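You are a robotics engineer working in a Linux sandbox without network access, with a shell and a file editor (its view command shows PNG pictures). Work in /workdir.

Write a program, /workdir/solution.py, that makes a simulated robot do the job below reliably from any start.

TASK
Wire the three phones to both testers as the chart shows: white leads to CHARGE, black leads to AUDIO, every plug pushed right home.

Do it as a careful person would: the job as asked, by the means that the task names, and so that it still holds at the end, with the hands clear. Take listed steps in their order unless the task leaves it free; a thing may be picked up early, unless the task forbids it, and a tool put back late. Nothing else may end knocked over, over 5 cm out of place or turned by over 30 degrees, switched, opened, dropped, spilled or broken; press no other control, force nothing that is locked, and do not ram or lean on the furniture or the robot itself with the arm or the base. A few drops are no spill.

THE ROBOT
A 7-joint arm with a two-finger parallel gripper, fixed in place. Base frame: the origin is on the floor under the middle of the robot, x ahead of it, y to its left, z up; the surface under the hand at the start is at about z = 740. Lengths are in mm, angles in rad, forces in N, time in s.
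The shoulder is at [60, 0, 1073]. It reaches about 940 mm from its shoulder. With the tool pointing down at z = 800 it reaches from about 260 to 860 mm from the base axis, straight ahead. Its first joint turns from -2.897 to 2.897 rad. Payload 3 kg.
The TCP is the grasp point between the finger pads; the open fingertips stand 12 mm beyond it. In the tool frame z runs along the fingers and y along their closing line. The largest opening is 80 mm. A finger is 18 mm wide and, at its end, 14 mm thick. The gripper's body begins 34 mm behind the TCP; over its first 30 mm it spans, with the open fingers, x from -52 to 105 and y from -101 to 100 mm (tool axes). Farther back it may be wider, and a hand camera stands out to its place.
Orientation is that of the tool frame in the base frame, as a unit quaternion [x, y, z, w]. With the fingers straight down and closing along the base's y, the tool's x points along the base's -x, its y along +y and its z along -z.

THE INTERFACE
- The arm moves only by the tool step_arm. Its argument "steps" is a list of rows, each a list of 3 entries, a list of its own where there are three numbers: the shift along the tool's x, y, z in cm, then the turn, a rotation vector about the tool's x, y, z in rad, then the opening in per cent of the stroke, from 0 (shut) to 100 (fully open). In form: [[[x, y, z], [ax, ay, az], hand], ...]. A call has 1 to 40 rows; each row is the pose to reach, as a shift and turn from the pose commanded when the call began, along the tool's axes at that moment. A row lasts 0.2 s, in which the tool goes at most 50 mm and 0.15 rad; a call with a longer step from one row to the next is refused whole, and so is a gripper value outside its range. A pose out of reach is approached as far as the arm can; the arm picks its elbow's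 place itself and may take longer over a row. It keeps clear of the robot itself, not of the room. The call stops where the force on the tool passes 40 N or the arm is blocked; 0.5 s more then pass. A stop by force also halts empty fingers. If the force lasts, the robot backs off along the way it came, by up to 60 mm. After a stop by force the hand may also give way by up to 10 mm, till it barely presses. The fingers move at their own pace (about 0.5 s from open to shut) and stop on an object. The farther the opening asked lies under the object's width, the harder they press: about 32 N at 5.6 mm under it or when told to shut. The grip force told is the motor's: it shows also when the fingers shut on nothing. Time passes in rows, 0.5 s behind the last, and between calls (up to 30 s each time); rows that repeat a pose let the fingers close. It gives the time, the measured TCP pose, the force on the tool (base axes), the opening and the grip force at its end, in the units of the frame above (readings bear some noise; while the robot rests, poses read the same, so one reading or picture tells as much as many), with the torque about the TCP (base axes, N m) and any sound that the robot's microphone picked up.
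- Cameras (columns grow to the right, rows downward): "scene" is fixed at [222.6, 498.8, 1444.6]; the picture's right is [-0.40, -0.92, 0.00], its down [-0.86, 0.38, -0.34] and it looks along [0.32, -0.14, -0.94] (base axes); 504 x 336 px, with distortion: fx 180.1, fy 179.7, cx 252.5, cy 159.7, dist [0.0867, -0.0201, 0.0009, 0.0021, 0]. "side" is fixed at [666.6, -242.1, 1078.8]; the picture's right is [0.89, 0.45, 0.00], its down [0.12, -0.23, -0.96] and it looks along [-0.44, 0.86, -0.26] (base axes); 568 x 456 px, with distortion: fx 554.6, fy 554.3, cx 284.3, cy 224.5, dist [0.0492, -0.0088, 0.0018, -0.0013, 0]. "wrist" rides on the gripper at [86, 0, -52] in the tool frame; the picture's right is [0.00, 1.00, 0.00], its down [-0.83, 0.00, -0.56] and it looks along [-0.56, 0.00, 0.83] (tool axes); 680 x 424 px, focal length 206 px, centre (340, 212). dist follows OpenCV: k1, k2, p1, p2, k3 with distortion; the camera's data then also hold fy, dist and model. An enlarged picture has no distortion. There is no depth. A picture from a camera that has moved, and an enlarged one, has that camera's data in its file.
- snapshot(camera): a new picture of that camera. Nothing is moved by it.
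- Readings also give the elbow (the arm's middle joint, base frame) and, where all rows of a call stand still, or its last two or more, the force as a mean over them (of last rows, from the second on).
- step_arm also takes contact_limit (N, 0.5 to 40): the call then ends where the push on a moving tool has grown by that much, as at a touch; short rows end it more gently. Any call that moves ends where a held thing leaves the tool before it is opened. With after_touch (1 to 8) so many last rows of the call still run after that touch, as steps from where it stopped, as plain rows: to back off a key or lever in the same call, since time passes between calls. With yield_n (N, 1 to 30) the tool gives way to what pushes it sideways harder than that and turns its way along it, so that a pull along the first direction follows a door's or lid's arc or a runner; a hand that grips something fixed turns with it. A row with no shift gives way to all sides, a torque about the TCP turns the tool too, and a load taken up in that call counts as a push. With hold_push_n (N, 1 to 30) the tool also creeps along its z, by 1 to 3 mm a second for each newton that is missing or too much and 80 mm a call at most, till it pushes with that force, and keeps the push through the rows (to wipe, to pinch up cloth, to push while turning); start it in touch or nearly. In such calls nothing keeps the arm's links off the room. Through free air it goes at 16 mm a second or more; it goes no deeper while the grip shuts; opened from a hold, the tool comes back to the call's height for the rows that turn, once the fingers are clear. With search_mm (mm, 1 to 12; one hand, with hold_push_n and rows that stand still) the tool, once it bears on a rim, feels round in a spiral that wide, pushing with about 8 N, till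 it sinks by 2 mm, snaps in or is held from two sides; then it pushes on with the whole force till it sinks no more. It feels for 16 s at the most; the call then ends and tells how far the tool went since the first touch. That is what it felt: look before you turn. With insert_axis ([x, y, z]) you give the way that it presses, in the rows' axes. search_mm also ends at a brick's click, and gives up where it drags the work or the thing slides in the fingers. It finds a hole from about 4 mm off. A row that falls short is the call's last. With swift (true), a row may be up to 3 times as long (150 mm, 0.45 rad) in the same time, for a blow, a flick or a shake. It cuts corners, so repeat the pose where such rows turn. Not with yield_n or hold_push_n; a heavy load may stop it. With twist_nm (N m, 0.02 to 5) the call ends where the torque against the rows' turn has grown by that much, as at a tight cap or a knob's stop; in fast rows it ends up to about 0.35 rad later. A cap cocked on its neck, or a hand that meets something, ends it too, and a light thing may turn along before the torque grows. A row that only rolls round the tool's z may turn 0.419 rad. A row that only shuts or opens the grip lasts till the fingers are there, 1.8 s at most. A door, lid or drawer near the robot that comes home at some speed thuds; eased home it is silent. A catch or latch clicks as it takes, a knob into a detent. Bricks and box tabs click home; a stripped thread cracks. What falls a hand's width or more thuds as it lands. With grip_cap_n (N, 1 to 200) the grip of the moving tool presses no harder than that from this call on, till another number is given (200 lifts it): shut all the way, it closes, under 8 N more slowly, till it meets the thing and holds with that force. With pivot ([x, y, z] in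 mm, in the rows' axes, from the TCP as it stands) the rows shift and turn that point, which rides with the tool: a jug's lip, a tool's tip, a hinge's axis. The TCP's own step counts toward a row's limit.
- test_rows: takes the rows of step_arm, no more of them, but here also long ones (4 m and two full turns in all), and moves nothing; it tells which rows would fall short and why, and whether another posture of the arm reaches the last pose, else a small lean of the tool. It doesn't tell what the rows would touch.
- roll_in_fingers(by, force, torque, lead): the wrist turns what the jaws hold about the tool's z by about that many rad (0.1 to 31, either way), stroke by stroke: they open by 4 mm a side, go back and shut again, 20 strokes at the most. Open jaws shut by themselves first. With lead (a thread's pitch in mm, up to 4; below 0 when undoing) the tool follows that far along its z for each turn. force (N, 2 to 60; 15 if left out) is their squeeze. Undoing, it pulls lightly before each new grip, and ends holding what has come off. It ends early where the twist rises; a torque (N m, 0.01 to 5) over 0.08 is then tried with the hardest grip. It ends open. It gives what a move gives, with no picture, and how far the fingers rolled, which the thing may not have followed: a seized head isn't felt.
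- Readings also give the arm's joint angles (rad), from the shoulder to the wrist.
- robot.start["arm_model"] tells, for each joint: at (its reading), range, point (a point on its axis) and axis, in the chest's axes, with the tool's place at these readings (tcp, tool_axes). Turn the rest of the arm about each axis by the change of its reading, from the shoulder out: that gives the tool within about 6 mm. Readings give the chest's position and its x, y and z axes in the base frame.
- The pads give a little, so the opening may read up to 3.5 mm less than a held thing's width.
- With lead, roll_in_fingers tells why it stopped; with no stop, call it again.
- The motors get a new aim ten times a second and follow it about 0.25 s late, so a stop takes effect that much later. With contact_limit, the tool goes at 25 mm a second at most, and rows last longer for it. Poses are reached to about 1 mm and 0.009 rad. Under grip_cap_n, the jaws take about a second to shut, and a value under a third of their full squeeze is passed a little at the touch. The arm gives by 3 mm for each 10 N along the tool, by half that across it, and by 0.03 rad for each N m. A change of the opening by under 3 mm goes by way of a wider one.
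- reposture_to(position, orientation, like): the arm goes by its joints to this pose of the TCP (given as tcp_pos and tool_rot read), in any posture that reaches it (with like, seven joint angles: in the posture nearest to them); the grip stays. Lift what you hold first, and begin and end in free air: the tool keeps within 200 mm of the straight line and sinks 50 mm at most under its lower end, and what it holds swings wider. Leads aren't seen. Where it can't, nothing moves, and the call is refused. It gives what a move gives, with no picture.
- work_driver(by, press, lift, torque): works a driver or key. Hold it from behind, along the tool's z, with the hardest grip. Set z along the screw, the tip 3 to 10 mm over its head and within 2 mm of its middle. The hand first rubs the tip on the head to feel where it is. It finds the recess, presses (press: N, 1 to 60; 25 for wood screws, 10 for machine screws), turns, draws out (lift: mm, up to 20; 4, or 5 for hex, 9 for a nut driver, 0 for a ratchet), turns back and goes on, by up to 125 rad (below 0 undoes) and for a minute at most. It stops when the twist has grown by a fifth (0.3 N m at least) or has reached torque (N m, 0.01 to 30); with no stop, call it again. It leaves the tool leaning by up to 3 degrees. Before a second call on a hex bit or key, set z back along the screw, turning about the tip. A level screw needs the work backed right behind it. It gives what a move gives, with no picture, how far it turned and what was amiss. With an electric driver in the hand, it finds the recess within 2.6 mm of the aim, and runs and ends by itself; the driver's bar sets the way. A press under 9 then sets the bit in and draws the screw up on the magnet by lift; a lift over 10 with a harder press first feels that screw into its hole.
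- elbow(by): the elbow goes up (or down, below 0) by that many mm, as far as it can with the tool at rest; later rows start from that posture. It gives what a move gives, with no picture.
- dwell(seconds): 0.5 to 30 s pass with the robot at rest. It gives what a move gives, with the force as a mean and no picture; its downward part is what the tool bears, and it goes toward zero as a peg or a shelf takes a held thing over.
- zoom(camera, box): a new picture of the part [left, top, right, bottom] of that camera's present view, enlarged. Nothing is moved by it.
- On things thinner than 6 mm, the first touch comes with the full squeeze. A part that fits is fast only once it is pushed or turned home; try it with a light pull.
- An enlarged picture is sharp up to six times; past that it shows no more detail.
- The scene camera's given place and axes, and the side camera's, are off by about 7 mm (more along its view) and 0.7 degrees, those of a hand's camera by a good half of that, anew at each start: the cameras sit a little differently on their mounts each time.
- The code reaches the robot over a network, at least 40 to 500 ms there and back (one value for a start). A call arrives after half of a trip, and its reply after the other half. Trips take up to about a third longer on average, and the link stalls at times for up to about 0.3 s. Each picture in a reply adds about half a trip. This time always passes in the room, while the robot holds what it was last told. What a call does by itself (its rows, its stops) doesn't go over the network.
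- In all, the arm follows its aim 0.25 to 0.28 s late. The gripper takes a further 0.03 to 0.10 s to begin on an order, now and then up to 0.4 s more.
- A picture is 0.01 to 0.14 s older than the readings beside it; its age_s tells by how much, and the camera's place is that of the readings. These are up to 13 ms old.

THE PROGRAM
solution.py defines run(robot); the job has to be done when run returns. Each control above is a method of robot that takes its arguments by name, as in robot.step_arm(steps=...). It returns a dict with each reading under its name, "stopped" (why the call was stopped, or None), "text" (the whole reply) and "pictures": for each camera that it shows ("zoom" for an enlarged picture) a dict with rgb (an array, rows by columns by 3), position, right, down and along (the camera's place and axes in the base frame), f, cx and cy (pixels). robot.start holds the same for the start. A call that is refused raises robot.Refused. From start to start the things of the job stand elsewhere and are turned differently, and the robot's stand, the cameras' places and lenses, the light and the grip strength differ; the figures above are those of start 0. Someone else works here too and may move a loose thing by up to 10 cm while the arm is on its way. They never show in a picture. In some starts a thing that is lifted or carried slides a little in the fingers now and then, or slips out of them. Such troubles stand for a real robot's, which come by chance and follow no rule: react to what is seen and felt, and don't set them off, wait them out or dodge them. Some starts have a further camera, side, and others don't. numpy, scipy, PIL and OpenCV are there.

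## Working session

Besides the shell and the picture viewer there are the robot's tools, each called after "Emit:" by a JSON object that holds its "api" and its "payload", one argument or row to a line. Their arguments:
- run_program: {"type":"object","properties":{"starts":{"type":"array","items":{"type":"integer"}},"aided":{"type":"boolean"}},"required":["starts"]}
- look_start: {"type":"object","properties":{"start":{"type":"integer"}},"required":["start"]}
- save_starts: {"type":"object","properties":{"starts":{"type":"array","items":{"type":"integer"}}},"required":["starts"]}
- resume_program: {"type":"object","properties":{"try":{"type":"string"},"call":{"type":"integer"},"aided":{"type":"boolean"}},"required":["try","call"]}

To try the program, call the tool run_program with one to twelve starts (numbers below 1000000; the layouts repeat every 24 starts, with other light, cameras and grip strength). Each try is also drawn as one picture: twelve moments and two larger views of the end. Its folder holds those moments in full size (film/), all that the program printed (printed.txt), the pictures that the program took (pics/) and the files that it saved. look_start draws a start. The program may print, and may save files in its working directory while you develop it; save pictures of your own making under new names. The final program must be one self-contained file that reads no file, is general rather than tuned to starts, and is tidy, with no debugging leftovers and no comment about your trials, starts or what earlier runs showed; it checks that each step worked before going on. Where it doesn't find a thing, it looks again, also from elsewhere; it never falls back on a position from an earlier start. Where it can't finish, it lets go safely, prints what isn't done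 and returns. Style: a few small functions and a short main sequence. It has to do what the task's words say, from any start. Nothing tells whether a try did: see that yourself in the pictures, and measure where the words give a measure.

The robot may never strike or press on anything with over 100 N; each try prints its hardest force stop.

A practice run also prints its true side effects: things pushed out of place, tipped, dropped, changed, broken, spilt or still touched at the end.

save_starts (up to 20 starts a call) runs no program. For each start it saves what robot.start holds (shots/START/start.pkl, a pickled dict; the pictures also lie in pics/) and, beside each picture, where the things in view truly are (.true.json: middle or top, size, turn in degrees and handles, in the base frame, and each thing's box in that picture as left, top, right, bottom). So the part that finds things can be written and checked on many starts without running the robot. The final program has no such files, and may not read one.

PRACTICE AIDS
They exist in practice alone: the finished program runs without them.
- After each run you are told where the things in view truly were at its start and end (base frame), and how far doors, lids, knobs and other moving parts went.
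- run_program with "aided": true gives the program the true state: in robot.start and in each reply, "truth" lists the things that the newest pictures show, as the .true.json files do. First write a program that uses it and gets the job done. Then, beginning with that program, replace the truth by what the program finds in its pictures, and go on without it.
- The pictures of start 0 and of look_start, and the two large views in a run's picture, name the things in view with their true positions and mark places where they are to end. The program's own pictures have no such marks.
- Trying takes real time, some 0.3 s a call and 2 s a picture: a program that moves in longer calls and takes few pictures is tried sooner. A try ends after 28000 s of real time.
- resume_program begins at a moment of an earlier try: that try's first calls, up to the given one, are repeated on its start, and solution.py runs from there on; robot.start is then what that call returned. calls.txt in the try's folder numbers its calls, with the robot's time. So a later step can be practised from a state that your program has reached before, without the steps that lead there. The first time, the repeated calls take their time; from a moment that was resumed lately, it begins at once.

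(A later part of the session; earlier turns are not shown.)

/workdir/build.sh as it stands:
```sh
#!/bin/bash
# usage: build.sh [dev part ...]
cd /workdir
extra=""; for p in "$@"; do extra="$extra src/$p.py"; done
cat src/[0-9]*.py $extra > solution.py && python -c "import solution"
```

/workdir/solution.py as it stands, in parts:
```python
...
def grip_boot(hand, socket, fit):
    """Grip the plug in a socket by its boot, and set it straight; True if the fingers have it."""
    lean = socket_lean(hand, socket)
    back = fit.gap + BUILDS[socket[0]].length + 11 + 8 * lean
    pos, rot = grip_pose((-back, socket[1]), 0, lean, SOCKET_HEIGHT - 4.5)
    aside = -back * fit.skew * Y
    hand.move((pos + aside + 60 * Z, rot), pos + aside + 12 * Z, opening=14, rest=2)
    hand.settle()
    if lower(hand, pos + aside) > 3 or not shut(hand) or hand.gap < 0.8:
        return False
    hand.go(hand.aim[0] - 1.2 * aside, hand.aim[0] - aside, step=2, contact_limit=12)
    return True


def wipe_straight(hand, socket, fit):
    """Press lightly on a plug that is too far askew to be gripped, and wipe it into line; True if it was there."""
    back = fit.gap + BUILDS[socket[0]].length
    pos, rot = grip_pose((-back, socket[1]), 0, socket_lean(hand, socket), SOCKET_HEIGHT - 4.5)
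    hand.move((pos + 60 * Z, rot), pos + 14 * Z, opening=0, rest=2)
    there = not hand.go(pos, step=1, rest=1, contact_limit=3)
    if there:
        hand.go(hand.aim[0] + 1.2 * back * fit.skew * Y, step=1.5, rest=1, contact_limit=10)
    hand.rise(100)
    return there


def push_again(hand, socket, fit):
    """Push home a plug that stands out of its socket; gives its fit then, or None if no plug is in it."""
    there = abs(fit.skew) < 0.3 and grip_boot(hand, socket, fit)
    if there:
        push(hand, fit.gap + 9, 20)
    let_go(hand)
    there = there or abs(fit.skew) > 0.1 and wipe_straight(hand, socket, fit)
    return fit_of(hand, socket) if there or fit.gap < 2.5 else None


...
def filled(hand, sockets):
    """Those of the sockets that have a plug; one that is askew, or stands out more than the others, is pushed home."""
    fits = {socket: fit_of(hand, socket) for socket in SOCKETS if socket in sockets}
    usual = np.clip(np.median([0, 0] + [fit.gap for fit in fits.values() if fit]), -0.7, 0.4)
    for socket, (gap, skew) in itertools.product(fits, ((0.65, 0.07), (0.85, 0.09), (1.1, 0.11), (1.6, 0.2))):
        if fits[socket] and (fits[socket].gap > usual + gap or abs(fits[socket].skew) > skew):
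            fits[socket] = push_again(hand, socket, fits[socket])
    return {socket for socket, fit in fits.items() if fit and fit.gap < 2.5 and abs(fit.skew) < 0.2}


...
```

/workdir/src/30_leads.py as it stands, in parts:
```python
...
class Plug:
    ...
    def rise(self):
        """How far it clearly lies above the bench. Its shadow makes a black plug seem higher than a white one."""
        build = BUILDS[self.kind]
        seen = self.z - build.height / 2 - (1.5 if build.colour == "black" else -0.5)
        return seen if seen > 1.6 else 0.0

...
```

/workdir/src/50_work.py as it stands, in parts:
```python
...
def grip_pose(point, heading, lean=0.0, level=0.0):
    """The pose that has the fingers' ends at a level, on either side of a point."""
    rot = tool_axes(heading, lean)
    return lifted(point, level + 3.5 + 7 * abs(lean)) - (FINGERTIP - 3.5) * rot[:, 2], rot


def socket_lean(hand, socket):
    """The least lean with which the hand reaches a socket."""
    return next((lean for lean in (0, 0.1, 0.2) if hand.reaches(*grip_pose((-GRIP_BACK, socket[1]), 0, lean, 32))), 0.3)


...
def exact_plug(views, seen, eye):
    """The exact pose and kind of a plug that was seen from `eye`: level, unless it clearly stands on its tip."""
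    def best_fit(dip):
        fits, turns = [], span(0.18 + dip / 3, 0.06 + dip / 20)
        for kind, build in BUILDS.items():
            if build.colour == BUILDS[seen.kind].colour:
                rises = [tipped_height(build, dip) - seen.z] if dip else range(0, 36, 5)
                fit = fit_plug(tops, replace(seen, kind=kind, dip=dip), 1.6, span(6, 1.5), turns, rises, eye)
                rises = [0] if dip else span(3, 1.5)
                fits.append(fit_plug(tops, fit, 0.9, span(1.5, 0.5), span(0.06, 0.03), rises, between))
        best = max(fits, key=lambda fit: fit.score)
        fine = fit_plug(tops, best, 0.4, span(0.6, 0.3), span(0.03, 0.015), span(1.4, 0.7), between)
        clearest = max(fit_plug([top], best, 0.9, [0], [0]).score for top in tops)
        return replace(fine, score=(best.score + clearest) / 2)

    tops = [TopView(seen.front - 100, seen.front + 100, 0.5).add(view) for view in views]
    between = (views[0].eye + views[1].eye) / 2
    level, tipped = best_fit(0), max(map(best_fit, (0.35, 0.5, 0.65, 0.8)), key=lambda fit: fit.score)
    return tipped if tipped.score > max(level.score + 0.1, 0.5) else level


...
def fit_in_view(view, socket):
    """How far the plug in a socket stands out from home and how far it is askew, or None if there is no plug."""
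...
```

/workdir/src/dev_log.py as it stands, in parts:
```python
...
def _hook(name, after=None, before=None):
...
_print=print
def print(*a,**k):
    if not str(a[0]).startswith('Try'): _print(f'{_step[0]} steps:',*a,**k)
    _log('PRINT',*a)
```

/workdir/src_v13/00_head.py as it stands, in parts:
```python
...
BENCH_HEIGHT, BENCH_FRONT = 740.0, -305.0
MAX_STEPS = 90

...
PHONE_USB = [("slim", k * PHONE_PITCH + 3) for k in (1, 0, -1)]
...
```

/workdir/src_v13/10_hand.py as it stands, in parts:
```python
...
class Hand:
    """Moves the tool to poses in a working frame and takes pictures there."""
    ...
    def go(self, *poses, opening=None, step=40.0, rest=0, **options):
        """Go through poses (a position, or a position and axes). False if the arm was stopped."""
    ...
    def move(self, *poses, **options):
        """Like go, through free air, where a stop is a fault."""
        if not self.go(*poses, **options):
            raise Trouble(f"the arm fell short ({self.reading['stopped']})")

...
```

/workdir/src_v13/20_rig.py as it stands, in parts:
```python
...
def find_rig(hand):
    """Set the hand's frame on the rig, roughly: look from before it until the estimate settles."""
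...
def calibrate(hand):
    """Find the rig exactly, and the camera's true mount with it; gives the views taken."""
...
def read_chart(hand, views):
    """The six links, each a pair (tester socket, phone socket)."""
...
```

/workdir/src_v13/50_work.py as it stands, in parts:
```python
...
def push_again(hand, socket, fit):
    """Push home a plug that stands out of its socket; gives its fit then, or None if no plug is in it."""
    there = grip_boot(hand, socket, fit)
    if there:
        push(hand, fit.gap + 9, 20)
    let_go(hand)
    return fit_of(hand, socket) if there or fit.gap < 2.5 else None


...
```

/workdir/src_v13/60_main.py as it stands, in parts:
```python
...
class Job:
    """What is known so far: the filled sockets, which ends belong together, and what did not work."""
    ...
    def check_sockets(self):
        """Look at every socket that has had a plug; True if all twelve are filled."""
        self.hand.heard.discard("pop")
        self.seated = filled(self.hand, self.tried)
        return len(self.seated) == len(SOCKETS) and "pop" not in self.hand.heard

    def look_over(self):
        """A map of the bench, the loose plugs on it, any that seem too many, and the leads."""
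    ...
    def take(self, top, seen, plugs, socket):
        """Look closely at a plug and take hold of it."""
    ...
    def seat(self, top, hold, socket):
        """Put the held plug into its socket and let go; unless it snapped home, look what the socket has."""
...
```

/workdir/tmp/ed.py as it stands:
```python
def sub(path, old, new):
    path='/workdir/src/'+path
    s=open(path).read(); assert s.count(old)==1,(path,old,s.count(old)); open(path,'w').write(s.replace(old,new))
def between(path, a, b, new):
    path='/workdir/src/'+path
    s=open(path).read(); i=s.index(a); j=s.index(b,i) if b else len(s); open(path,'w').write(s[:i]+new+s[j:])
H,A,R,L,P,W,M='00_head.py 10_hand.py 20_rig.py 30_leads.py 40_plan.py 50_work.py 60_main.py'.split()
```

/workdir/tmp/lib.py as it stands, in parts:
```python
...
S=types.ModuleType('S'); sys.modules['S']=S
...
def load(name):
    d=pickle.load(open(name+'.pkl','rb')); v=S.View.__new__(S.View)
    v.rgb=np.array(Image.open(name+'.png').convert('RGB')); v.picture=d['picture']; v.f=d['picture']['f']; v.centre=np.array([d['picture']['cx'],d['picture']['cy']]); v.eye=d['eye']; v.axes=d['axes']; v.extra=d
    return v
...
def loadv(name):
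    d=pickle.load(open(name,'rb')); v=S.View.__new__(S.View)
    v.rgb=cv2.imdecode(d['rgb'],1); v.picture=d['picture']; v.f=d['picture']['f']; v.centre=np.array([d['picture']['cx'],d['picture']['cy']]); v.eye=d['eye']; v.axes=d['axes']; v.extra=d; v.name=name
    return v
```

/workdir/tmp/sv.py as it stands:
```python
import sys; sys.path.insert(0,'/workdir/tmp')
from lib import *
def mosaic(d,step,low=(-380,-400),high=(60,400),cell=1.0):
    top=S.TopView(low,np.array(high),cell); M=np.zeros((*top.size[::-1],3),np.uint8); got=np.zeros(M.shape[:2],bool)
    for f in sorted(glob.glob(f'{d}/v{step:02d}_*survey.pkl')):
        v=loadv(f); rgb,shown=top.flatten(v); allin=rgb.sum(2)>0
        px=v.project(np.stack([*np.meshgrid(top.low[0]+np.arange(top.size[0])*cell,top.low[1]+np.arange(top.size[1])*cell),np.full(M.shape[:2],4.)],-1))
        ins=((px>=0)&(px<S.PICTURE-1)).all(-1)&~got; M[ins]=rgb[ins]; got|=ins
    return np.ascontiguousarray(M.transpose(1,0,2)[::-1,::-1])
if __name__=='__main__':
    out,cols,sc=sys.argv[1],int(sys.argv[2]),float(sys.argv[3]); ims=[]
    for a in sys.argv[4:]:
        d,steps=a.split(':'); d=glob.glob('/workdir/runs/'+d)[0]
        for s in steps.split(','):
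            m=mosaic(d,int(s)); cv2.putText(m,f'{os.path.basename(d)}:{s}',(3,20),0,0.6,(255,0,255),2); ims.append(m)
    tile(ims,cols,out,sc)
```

```bash
cd /workdir/tmp && python - <<'E'
from ed import *
sub(W,'max(level.score + 0.1, 0.5)','max(level.score + 0.07, 0.48)')
E
cat > seatreg.py <<'E'
from lib import *
cv2.setNumThreads(1)
R=pickle.load(open('seatall.pkl','rb'))
for f,so,out in R:
    r=S.fit_in_view(loadv(f),so); o=out[1]
    if (r is None)!=(o is None) or r and (abs(r.gap-o[0])>0.5 or abs(r.skew-o[1])>0.05): print(f[14:],so,o and np.round(o,2),r and np.round(r,2),flush=True)
print('done')
E
(OMP_NUM_THREADS=1 nice python seatreg.py > /tmp/seatreg.txt 2>&1 &); cd .. && ./build.sh dev_common dev_log dev_resume
```

```text
(no output)
```

Emit:
{"api": "resume_program", "payload": {
  "try": "031_start331",
  "call": 927
}}

```text
start 331: the program ran to its end; ended at 1972 s after 283 calls; force stops 1, the hardest at 40 N; side effects: none; picture: runs/032_start331/film.png
truly, at the start (base frame, mm): white usb lead middle [126.0, 503.0, 742.0]; wide white plug middle [159.0, 626.0, 744.0], turned -24.0 degrees; slim white plug middle [197.0, 609.0, 743.0], turned -24.0 degrees; white usb lead middle [191.0, 451.0, 743.0]; wide white plug middle [230.0, 567.0, 744.0], turned -33.0 degrees; slim white plug middle [267.0, 556.0, 743.0], turned -30.0 degrees; white usb lead middle [217.0, 399.0, 743.0]; wide white plug middle [311.0, 484.0, 744.0], turned -56.0 degrees; slim white plug middle [333.0, 449.0, 743.0], turned -58.0 degrees; black audio lead middle [287.0, 271.0, 743.0]; black plug middle [356.0, 388.0, 744.0], turned -33.0 degrees; black plug middle [368.0, 363.0, 744.0], turned -36.0 degrees; black audio lead middle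 [331.0, 258.0, 743.0]; black plug middle [432.0, 337.0, 744.0], turned -55.0 degrees; black plug middle [453.0, 307.0, 744.0], turned -64.0 degrees; black audio lead middle [425.0, 173.0, 742.0]
truly, at the end (base frame, mm): white usb lead middle [244.0, 478.0, 757.0]; wide white plug middle [281.0, 601.0, 775.0], turned -45.0 degrees; slim white plug middle [336.0, 547.0, 775.0], turned -46.0 degrees; white usb lead middle [277.0, 478.0, 755.0]; wide white plug middle [258.0, 623.0, 775.0], turned -44.0 degrees; slim white plug middle [413.0, 390.0, 744.0], turned 83.0 degrees; white usb lead middle [286.0, 478.0, 760.0]; wide white plug middle [236.0, 643.0, 775.0], turned -37.0 degrees; slim white plug middle [396.0, 486.0, 774.0], turned -44.0 degrees; black audio lead middle [403.0, 337.0, 761.0]; black plug middle [563.0, 323.0, 775.0], turned -45.0 degrees; black plug middle [417.0, 469.0, 775.0], turned -45.0 degrees; black audio lead middle [388.0, 355.0, 754.0]; black plug middle [479.0, 408.0, 775.0], turned -44.0 degrees; black plug middle [518.0, 368.0, 775.0], turned -45.0 degrees; black audio lead middle [388.0, 373.0, 760.0]
0 steps: ['stopped', 'text', 'clock', 'tcp_pos', 'tool_rot', 'force', 'mean force', 'moment', 'finger_gap', 'gripper_force', 'joint angles', 'elbow', "joints allow a turn about the tool's z of", 'chest position', 'chest axes', 'pictures', 'arm_model']
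0 steps: [-592.53 -101.77  333.1 ]
7 steps: Not done: these sockets are still empty: [('slim', -83.0)]
```

```bash
cd /workdir && cat /tmp/seatreg.txt | cut -c1-140 | tail -40; grep -E '^(=====|\*\*|!!|PRINT)|STOP' runs/032_start331/log.txt | grep -v '\*\* seat' | cut -c1-170
```

```text
027_start220/v21_0635_seat.pkl ('slim', 3.0) [1.9 0.3] [1.9  0.36]
done
PRINT ['stopped', 'text', 'clock', 'tcp_pos', 'tool_rot', 'force', 'mean force', 'moment', 'finger_gap', 'gripper_force', 'joint angles', 'elbow', "joints allow a turn ab
PRINT [-592.53 -101.77  333.1 ]
===== step 1 call 0 seated [w230] [w198] [w166] [s89] [s3] [j62] [j-24] [j-110] [j-166] [j-198] [j-230] y 0
** survey 1.8s s(-38,-65,-45|48) 
** leads 0.2s s(-38,-65,-45|48)~[w198]
** move s(-38,-65,-45|48) -> [s-83]
** exact 0.4s s(-42,-60,-35|75) [-42.3 -59.9] z 11.3 p 0.5 
** hold 0.1s SQUARE [-55. -51.  22.] h-52 lean 0.2 skew -0.30 w18.1 entry [  8. -12.] clutter 0
** pressed flat 11.789946925573553 8.789946925573553 0.4165683957470601
** gripped gap 6.2 DOWNGRADED above -3.5 
** set_aside s(-48,-60,-52|75)
** put down 0.2s [-181.  -77.   66.]
===== step 2 call 36 seated [w230] [w198] [w166] [s89] [s3] [j62] [j-24] [j-110] [j-166] [j-198] [j-230] y 0
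** survey 0.7s s(-214,-21,-131|100) s(-107,69,-15|31) 
** leads 0.3s s(-214,-21,-131|100)~[w198]
** move s(-214,-21,-131|100) -> [s-83]
** exact 0.5s s(-214,-21,-131|94) [-214.2  -21. ] z 5.0 p 0 
** hold 0.0s SQUARE [-205.  -10.   14.] h-131 lean 0.0 skew 0.00 w12.0 entry [0. 0.] clutter 0
** gripped gap 10.0  above 0.8 
** ready: [s-83] front at [-13.1  -0.3  -0.1] 
** pushed False False [-3.5 -0.5 -0.7]
!! plug_in: the plug slipped out
PRINT Trying again: the plug slipped out
===== step 3 call 88 seated [w230] [w198] [w166] [s89] [s3] [j62] [j-24] [j-110] [j-166] [j-198] [j-230] y 0
** survey 0.7s s(-45,-82,-50|91) 
** leads 0.2s s(-45,-82,-50|91)~[w198]
** move s(-45,-82,-50|91) -> [s-83]
** exact 0.5s s(-45,-81,-42|98) [-45.3 -80.7] z 6.1 p 0.35 
** hold 0.1s SQUARE [-56. -71.  16.] h-42 lean 0.1 skew 0.00 w12.0 entry [ 4. -8.] clutter 9
** pressed flat 6.600711630470398 5.200711630470307 0.2114692360268747
** gripped gap 10.2  above -0.4 
** ready: [s-83] front at [-12.9  -0.6   0.2] 
** pushed False False [-5.6 -2.5  1.5]
** ready: [s-83] front at [-13.4   0.2   0.4] 
131 t1717 step_a n4 hold_pu=10 search_=4.0 insert_=[-1.   0.   0.1] pos [-19.3 -83.8  45.9] h1 F [-7.4  1.   0.2] gap 9.6 G25.1 J [ 0.4  0.6  0.4  2.2 -0.6  0.4  0.4] STO
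** pushed False False [-5.9 -0.3  1.3]
** set_aside s(-21,-84,0|0)
** put down 0.3s [ -58. -115.   19.]
!! plug_in: the plug did not go in
PRINT Trying again: the plug did not go in
===== step 4 call 151 seated [w230] [w198] [w166] [s89] [s3] [j62] [j-24] [j-110] [j-166] [j-198] [j-230] y 0
** survey 0.6s s(-61,-116,-52|99) s(-6,217,0|27) 
** leads 0.3s s(-61,-116,-52|99)~[w198]
** move s(-61,-116,-52|99) -> [s-83]
** exact 0.5s s(-62,-115,-51|100) [ -61.9 -115. ] z 4.2 p 0 
** hold 0.2s cable [-85. -32.  13.] h61 lean 0.0 skew -0.15 w6.1 entry [ 20. -24.] clutter 0
!! pinch: the fingers shut to 0.0 mm
PRINT Trying again: the fingers shut to 0.0 mm
===== step 5 call 174 seated [w230] [w198] [w166] [s89] [s3] [j62] [j-24] [j-110] [j-166] [j-198] [j-230] y 0
** survey 0.7s s(-101,-84,-75|73) s(-6,215,-4|29) 
** leads 0.3s s(-101,-84,-75|73)~[w198]
** move s(-101,-84,-75|73) -> [s-83]
** exact 0.5s s(-103,-81,-73|96) [-103.1  -80.9] z 8.5 p 0.5 
** hold 0.1s SQUARE [-107.  -68.   17.] h-73 lean 0.0 skew 0.00 w12.0 entry [4. 0.] clutter 109
** pressed flat 8.989946925573552 10.189946925573597 0.4965683957470627
** gripped gap 5.2 DOWNGRADED above 3.4 
** set_aside s(-103,-82,-73|96)
** put down 0.2s [-195.  -69.   65.]
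===== step 6 call 204 seated [w230] [w198] [w166] [s89] [s3] [j62] [j-24] [j-110] [j-166] [j-198] [j-230] y 0
** survey 0.7s s(-187,-68,-103|78) s(4,261,28|29) 
** leads 0.3s s(-187,-68,-103|78)~[w198]
** move s(-187,-68,-103|78) -> [s-83]
** exact 0.5s s(-187,-66,-101|81) [-187.3  -66.5] z 6.1 p 0.35 
** hold 0.1s cable [-177.  -24.   13.] h64 lean 0.0 skew 0.00 w3.3 entry [-16.   8.] clutter 0
** gripped gap 2.3  above -0.3 
** set_aside s(-187,-66,-101|81)
!! carry: the lead is caught, or has slipped out
!! set_aside: the lead is caught, or has slipped out
PRINT Trying again: the lead is caught, or has slipped out
===== step 7 call 234 seated [w230] [w198] [w166] [s89] [s3] [j62] [j-24] [j-110] [j-166] [j-198] [j-230] y 0
** survey 0.7s s(-216,-45,-135|97) 
** leads 0.2s s(-216,-45,-135|97)~[w198]
** move s(-216,-45,-135|97) -> [s-83]
** exact 0.5s s(-216,-45,-136|91) [-216.3  -44.6] z 2.1 p 0 
** hold 0.1s SQUARE [-206.  -35.   14.] h-136 lean 0.0 skew 0.00 w12.0 entry [  8. -20.] clutter 14
249 t1906 step_a n6 contact=3 pos [-206.5  -34.2   12.5] h-136 F [0.  0.4 0.5] gap 19.2 G0.0 J [ 1.8  0.5 -0.6  2.6  1.1  0.3  1.7] STOP stopped in row 6: the force on th
** gripped gap 10.0  above -0.9 
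** ready: [s-83] front at [-13.4   0.3  -0. ] 
** pushed False False [-3.2  5.6  7.1]
!! plug_in: the plug slipped out
PRINT Trying again: the plug slipped out
PRINT Not done: these sockets are still empty: [('slim', -83.0)]
```

```bash
cd /workdir && sed -i 's/^MAX_STEPS = 90/MAX_STEPS = 50/' src/00_head.py && cat > src/dev_skew.py <<'E'

def run(robot):
    hand = Hand(robot); find_rig(hand); links = read_chart(hand, calibrate(hand))
    job = Job(hand, links)
    top, plugs, spare, leads = job.look_over()
    seen, socket = min(((p, s) for p in plugs if p.kind == 'slim' and p.score > 0.8 for s in PHONE_USB), key=lambda m: abs(m[0].front[1] - m[1][1]))
    job.seat(top, job.take(top, seen, plugs, socket), socket)
    amount = 8 + 3 * (int(abs(hand.mount[0]) * 1000) % 4)
    pos, rot = grip_pose((-36, socket[1] + 19), 0, socket_lean(hand, socket), 28)
    hand.move((pos + 60 * Z, rot), pos + 20 * Z, opening=0, rest=2); hand.go(pos, step=4, contact_limit=4)
    hand.go(pos - (2.3 + amount) * Y, step=1.5, rest=2, contact_limit=14); _print('knock', amount, hand.force, hand.heard)
    hand.go(pos); hand.rise(100)
    def show(r, t, v, s): _print('fit', r and np.round(r, 2))
    _hook('fit_in_view', after=show); _hook('wipe_straight', after=lambda r, t, *a: _print('wiped', r)); _hook('grip_boot', after=lambda r, t, *a: _print('boot', r))
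    job.check_sockets(); _print(job.seated, hand.heard)
E
./build.sh dev_common dev_log dev_skew
```

```text
(no output)
```

Emit:
{"api": "run_program", "payload": {
  "starts": [0,1,2,8],
  "aided": true
}}

```text
start 0: the program ran to its end; ended at 149 s after 107 calls; force stops 0; side effects: none; picture: runs/033_start0/film.png
truly, at the start (base frame, mm): white usb lead middle [69.0, 596.0, 743.0]; wide white plug middle [120.0, 713.0, 744.0], turned -30.0 degrees; slim white plug middle [148.0, 693.0, 743.0], turned -37.0 degrees; white usb lead middle [98.0, 587.0, 744.0]; wide white plug middle [192.0, 672.0, 744.0], turned -56.0 degrees; slim white plug middle [215.0, 637.0, 743.0], turned -58.0 degrees; white usb lead middle [172.0, 467.0, 742.0]; wide white plug middle [264.0, 555.0, 744.0], turned -56.0 degrees; slim white plug middle [287.0, 520.0, 743.0], turned -56.0 degrees; black audio lead middle [264.0, 381.0, 742.0]; black plug middle [311.0, 488.0, 744.0], turned -48.0 degrees; black plug middle [360.0, 483.0, 744.0], turned -34.0 degrees; black audio lead middle [302.0, 333.0, 743.0]; black plug middle [389.0, 428.0, 744.0], turned -48.0 degrees; black plug middle [414.0, 398.0, 744.0], turned -60.0 degrees; black audio lead middle [450.0, 238.0, 742.0]
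truly, at the end (base frame, mm): white usb lead middle [69.0, 596.0, 743.0]; wide white plug middle [120.0, 713.0, 744.0], turned -30.0 degrees; slim white plug middle [148.0, 693.0, 743.0], turned -37.0 degrees; white usb lead middle [98.0, 587.0, 744.0]; wide white plug middle [192.0, 672.0, 744.0], turned -56.0 degrees; slim white plug middle [215.0, 637.0, 743.0], turned -58.0 degrees; white usb lead middle [267.0, 467.0, 745.0]; wide white plug middle [264.0, 558.0, 744.0], turned -63.0 degrees; slim white plug middle [361.0, 585.0, 769.0], turned -25.0 degrees; black audio lead middle [264.0, 381.0, 742.0]; black plug middle [311.0, 488.0, 744.0], turned -48.0 degrees; black plug middle [360.0, 483.0, 744.0], turned -34.0 degrees; black audio lead middle [302.0, 333.0, 743.0]; black plug middle [389.0, 428.0, 744.0], turned -48.0 degrees; black plug middle [414.0, 398.0, 744.0], turned -60.0 degrees; black audio lead middle [450.0, 238.0, 742.0]
knock 17 [-2.89  1.77  0.45] {'snap'}
fit [2.7  0.48]
fit [3.1 0.5]
fit [2.7  0.48]
wiped True
fit [3.5  0.42]
fit [3.4 0.4]
fit [3.7  0.46]
wiped True
fit [4.5  0.36]
fit [4.3 0.3]
fit [5.   0.42]
wiped True
fit [4.9 0.3]
fit [5.   0.28]
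fit [5.5 0.4]
wiped False
set() {'pop', 'snap'}

start 1: the program ran to its end; ended at 106 s after 74 calls; force stops 0; side effects: none; picture: runs/033_start1/film.png
truly, at the start (base frame, mm): white usb lead middle [155.0, 648.0, 742.0]; wide white plug middle [247.0, 736.0, 744.0], turned -56.0 degrees; slim white plug middle [271.0, 701.0, 743.0], turned -56.0 degrees; white usb lead middle [313.0, 391.0, 742.0]; wide white plug middle [363.0, 508.0, 744.0], turned -33.0 degrees; slim white plug middle [399.0, 485.0, 743.0], turned -33.0 degrees; white usb lead middle [277.0, 521.0, 742.0]; wide white plug middle [358.0, 619.0, 744.0], turned -49.0 degrees; slim white plug middle [386.0, 587.0, 743.0], turned -49.0 degrees; black audio lead middle [330.0, 461.0, 746.0]; black plug middle [447.0, 517.0, 744.0], turned -76.0 degrees; black plug middle [457.0, 476.0, 744.0], turned -76.0 degrees; black audio lead middle [469.0, 301.0, 744.0]; black plug middle [509.0, 424.0, 744.0], turned -28.0 degrees; black plug middle [546.0, 405.0, 744.0], turned -29.0 degrees; black audio lead middle [468.0, 314.0, 743.0]
truly, at the end (base frame, mm): white usb lead middle [155.0, 648.0, 742.0]; wide white plug middle [247.0, 736.0, 744.0], turned -56.0 degrees; slim white plug middle [271.0, 701.0, 743.0], turned -56.0 degrees; white usb lead middle [370.0, 431.0, 747.0]; wide white plug middle [363.0, 510.0, 744.0], turned -45.0 degrees; slim white plug middle [467.0, 557.0, 774.0], turned -45.0 degrees; white usb lead middle [277.0, 521.0, 742.0]; wide white plug middle [358.0, 619.0, 744.0], turned -49.0 degrees; slim white plug middle [386.0, 587.0, 743.0], turned -49.0 degrees; black audio lead middle [336.0, 449.0, 745.0]; black plug middle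 [447.0, 517.0, 744.0], turned -78.0 degrees; black plug middle [460.0, 473.0, 744.0], turned -61.0 degrees; black audio lead middle [469.0, 301.0, 744.0]; black plug middle [509.0, 424.0, 744.0], turned -28.0 degrees; black plug middle [546.0, 405.0, 744.0], turned -29.0 degrees; black audio lead middle [468.0, 314.0, 743.0]
knock 11 [-1.25  2.17  0.12] {'snap'}
fit [1.5  0.24]
boot True
fit [0. 0.]
{('slim', 3.0)} {'snap'}

start 2: the program ran to its end; ended at 99 s after 72 calls; force stops 0; side effects: none; picture: runs/033_start2/film.png
truly, at the start (base frame, mm): white usb lead middle [522.0, 383.0, 742.0]; wide white plug middle [649.0, 388.0, 744.0], turned -97.0 degrees; slim white plug middle [644.0, 346.0, 743.0], turned -97.0 degrees; white usb lead middle [437.0, 243.0, 742.0]; wide white plug middle [562.0, 265.0, 744.0], turned -89.0 degrees; slim white plug middle [562.0, 223.0, 743.0], turned -89.0 degrees; white usb lead middle [487.0, 138.0, 742.0]; wide white plug middle [612.0, 162.0, 744.0], turned -89.0 degrees; slim white plug middle [613.0, 120.0, 743.0], turned -89.0 degrees; black audio lead middle [481.0, 63.0, 742.0]; black plug middle [611.0, 72.0, 744.0], turned -95.0 degrees; black plug middle [607.0, 30.0, 744.0], turned -95.0 degrees; black audio lead middle [453.0, -16.0, 742.0]; black plug middle [583.0, -20.0, 744.0], turned -101.0 degrees; black plug middle [574.0, -61.0, 744.0], turned -101.0 degrees; black audio lead middle [536.0, -220.0, 742.0]
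truly, at the end (base frame, mm): white usb lead middle [522.0, 383.0, 742.0]; wide white plug middle [649.0, 388.0, 744.0], turned -97.0 degrees; slim white plug middle [644.0, 346.0, 743.0], turned -97.0 degrees; white usb lead middle [437.0, 243.0, 742.0]; wide white plug middle [562.0, 265.0, 744.0], turned -89.0 degrees; slim white plug middle [562.0, 223.0, 743.0], turned -89.0 degrees; white usb lead middle [528.0, 112.0, 749.0]; wide white plug middle [614.0, 163.0, 744.0], turned -96.0 degrees; slim white plug middle [674.0, 113.0, 774.0], turned -90.0 degrees; black audio lead middle [481.0, 62.0, 742.0]; black plug middle [611.0, 72.0, 744.0], turned -95.0 degrees; black plug middle [607.0, 30.0, 744.0], turned -95.0 degrees; black audio lead middle [453.0, -16.0, 742.0]; black plug middle [583.0, -20.0, 744.0], turned -101.0 degrees; black plug middle [574.0, -61.0, 744.0], turned -101.0 degrees; black audio lead middle [536.0, -220.0, 742.0]
knock 11 [-3.58  2.1   0.61] {'snap'}
fit [1.2 0.2]
boot True
fit [0.1 0. ]
{('slim', 3.0)} {'snap'}

start 8: the program ran to its end; ended at 181 s after 104 calls; force stops 0; side effects: none; picture: runs/033_start8/film.png
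truly, at the start (base frame, mm): white usb lead middle [487.0, -106.0, 742.0]; wide white plug middle [577.0, -195.0, 744.0], turned -145.0 degrees; slim white plug middle [543.0, -220.0, 743.0], turned -145.0 degrees; white usb lead middle [330.0, -223.0, 742.0]; wide white plug middle [431.0, -299.0, 744.0], turned -138.0 degrees; slim white plug middle [403.0, -327.0, 743.0], turned -136.0 degrees; white usb lead middle [425.0, -229.0, 742.0]; wide white plug middle [511.0, -322.0, 744.0], turned -146.0 degrees; slim white plug middle [477.0, -345.0, 743.0], turned -148.0 degrees; black audio lead middle [237.0, -368.0, 744.0]; black plug middle [367.0, -386.0, 744.0], turned -106.0 degrees; black plug middle [353.0, -424.0, 744.0], turned -113.0 degrees; black audio lead middle [189.0, -383.0, 742.0]; black plug middle [294.0, -457.0, 744.0], turned -128.0 degrees; black plug middle [269.0, -487.0, 744.0], turned -134.0 degrees; black audio lead middle [187.0, -547.0, 742.0]
truly, at the end (base frame, mm): white usb lead middle [487.0, -106.0, 742.0]; wide white plug middle [577.0, -195.0, 744.0], turned -145.0 degrees; slim white plug middle [543.0, -220.0, 743.0], turned -145.0 degrees; white usb lead middle [330.0, -223.0, 742.0]; wide white plug middle [431.0, -299.0, 744.0], turned -138.0 degrees; slim white plug middle [403.0, -327.0, 743.0], turned -136.0 degrees; white usb lead middle [421.0, -268.0, 748.0]; wide white plug middle [513.0, -322.0, 744.0], turned -151.0 degrees; slim white plug middle [511.0, -371.0, 773.0], turned -135.0 degrees; black audio lead middle [237.0, -368.0, 744.0]; black plug middle [367.0, -386.0, 744.0], turned -106.0 degrees; black plug middle [353.0, -424.0, 744.0], turned -113.0 degrees; black audio lead middle [189.0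, -383.0, 742.0]; black plug middle [294.0, -457.0, 744.0], turned -128.0 degrees; black plug middle [269.0, -487.0, 744.0], turned -134.0 degrees; black audio lead middle [187.0, -547.0, 742.0]
knock 14 [-1.33  2.86 -0.09] {'snap'}
fit [1.6  0.32]
wiped True
fit [1.9 0.2]
boot False
wiped True
fit [2.7  0.08]
fit [2.5  0.04]
fit [2.3  0.12]
boot True
fit [ 0.   -0.02]
{('slim', 89.0)} {'snap'}
```

```bash
cd /workdir/tmp && python - <<'E'
from ed import *
sub(W,'there = abs(fit.skew) < 0.3 and grip_boot(hand, socket, fit)','there = grip_boot(hand, socket, fit)')
sub(W,'pos + aside + 12 * Z, opening=14, rest=2)','pos + aside + 12 * Z, opening=max(14, 9 + 20 * abs(fit.skew)), rest=2)')
sub(W,'abs(fit.skew) > 0.1 and wipe_straight','abs(fit.skew) > 0.19 and wipe_straight')
sub(W,'(1.6, 0.2)))','(1.6, 0.19)))')
sub(W,'abs(fit.skew) < 0.2}','abs(fit.skew) < 0.19}')
sub(W,'a plug that is too far askew to be gripped, and wipe','a skewed plug that could not be gripped, and wipe')
E
cd /workdir && ./build.sh && awk 'length>120' solution.py; grep -n "_log\|pickle\|open(\|truth" solution.py; grep -n "^MAX_STEPS" solution.py; python -m pyflakes solution.py 2>&1 | head; timeout 60 python tmp/smoke.py 1 2 2>&1 | tail -3 | cut -c1-120; rm -rf src_v14; cp -r src src_v14; cp solution.py solution_v14.py
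```

```text
20:MAX_STEPS = 50
python3.13: No module named pyflakes
these sockets are still empty: [('wide', 230.0), ('wide', 198.0), ('wide', 166.0), ('slim', 89.0), ('slim', 3.0), ('slim
```

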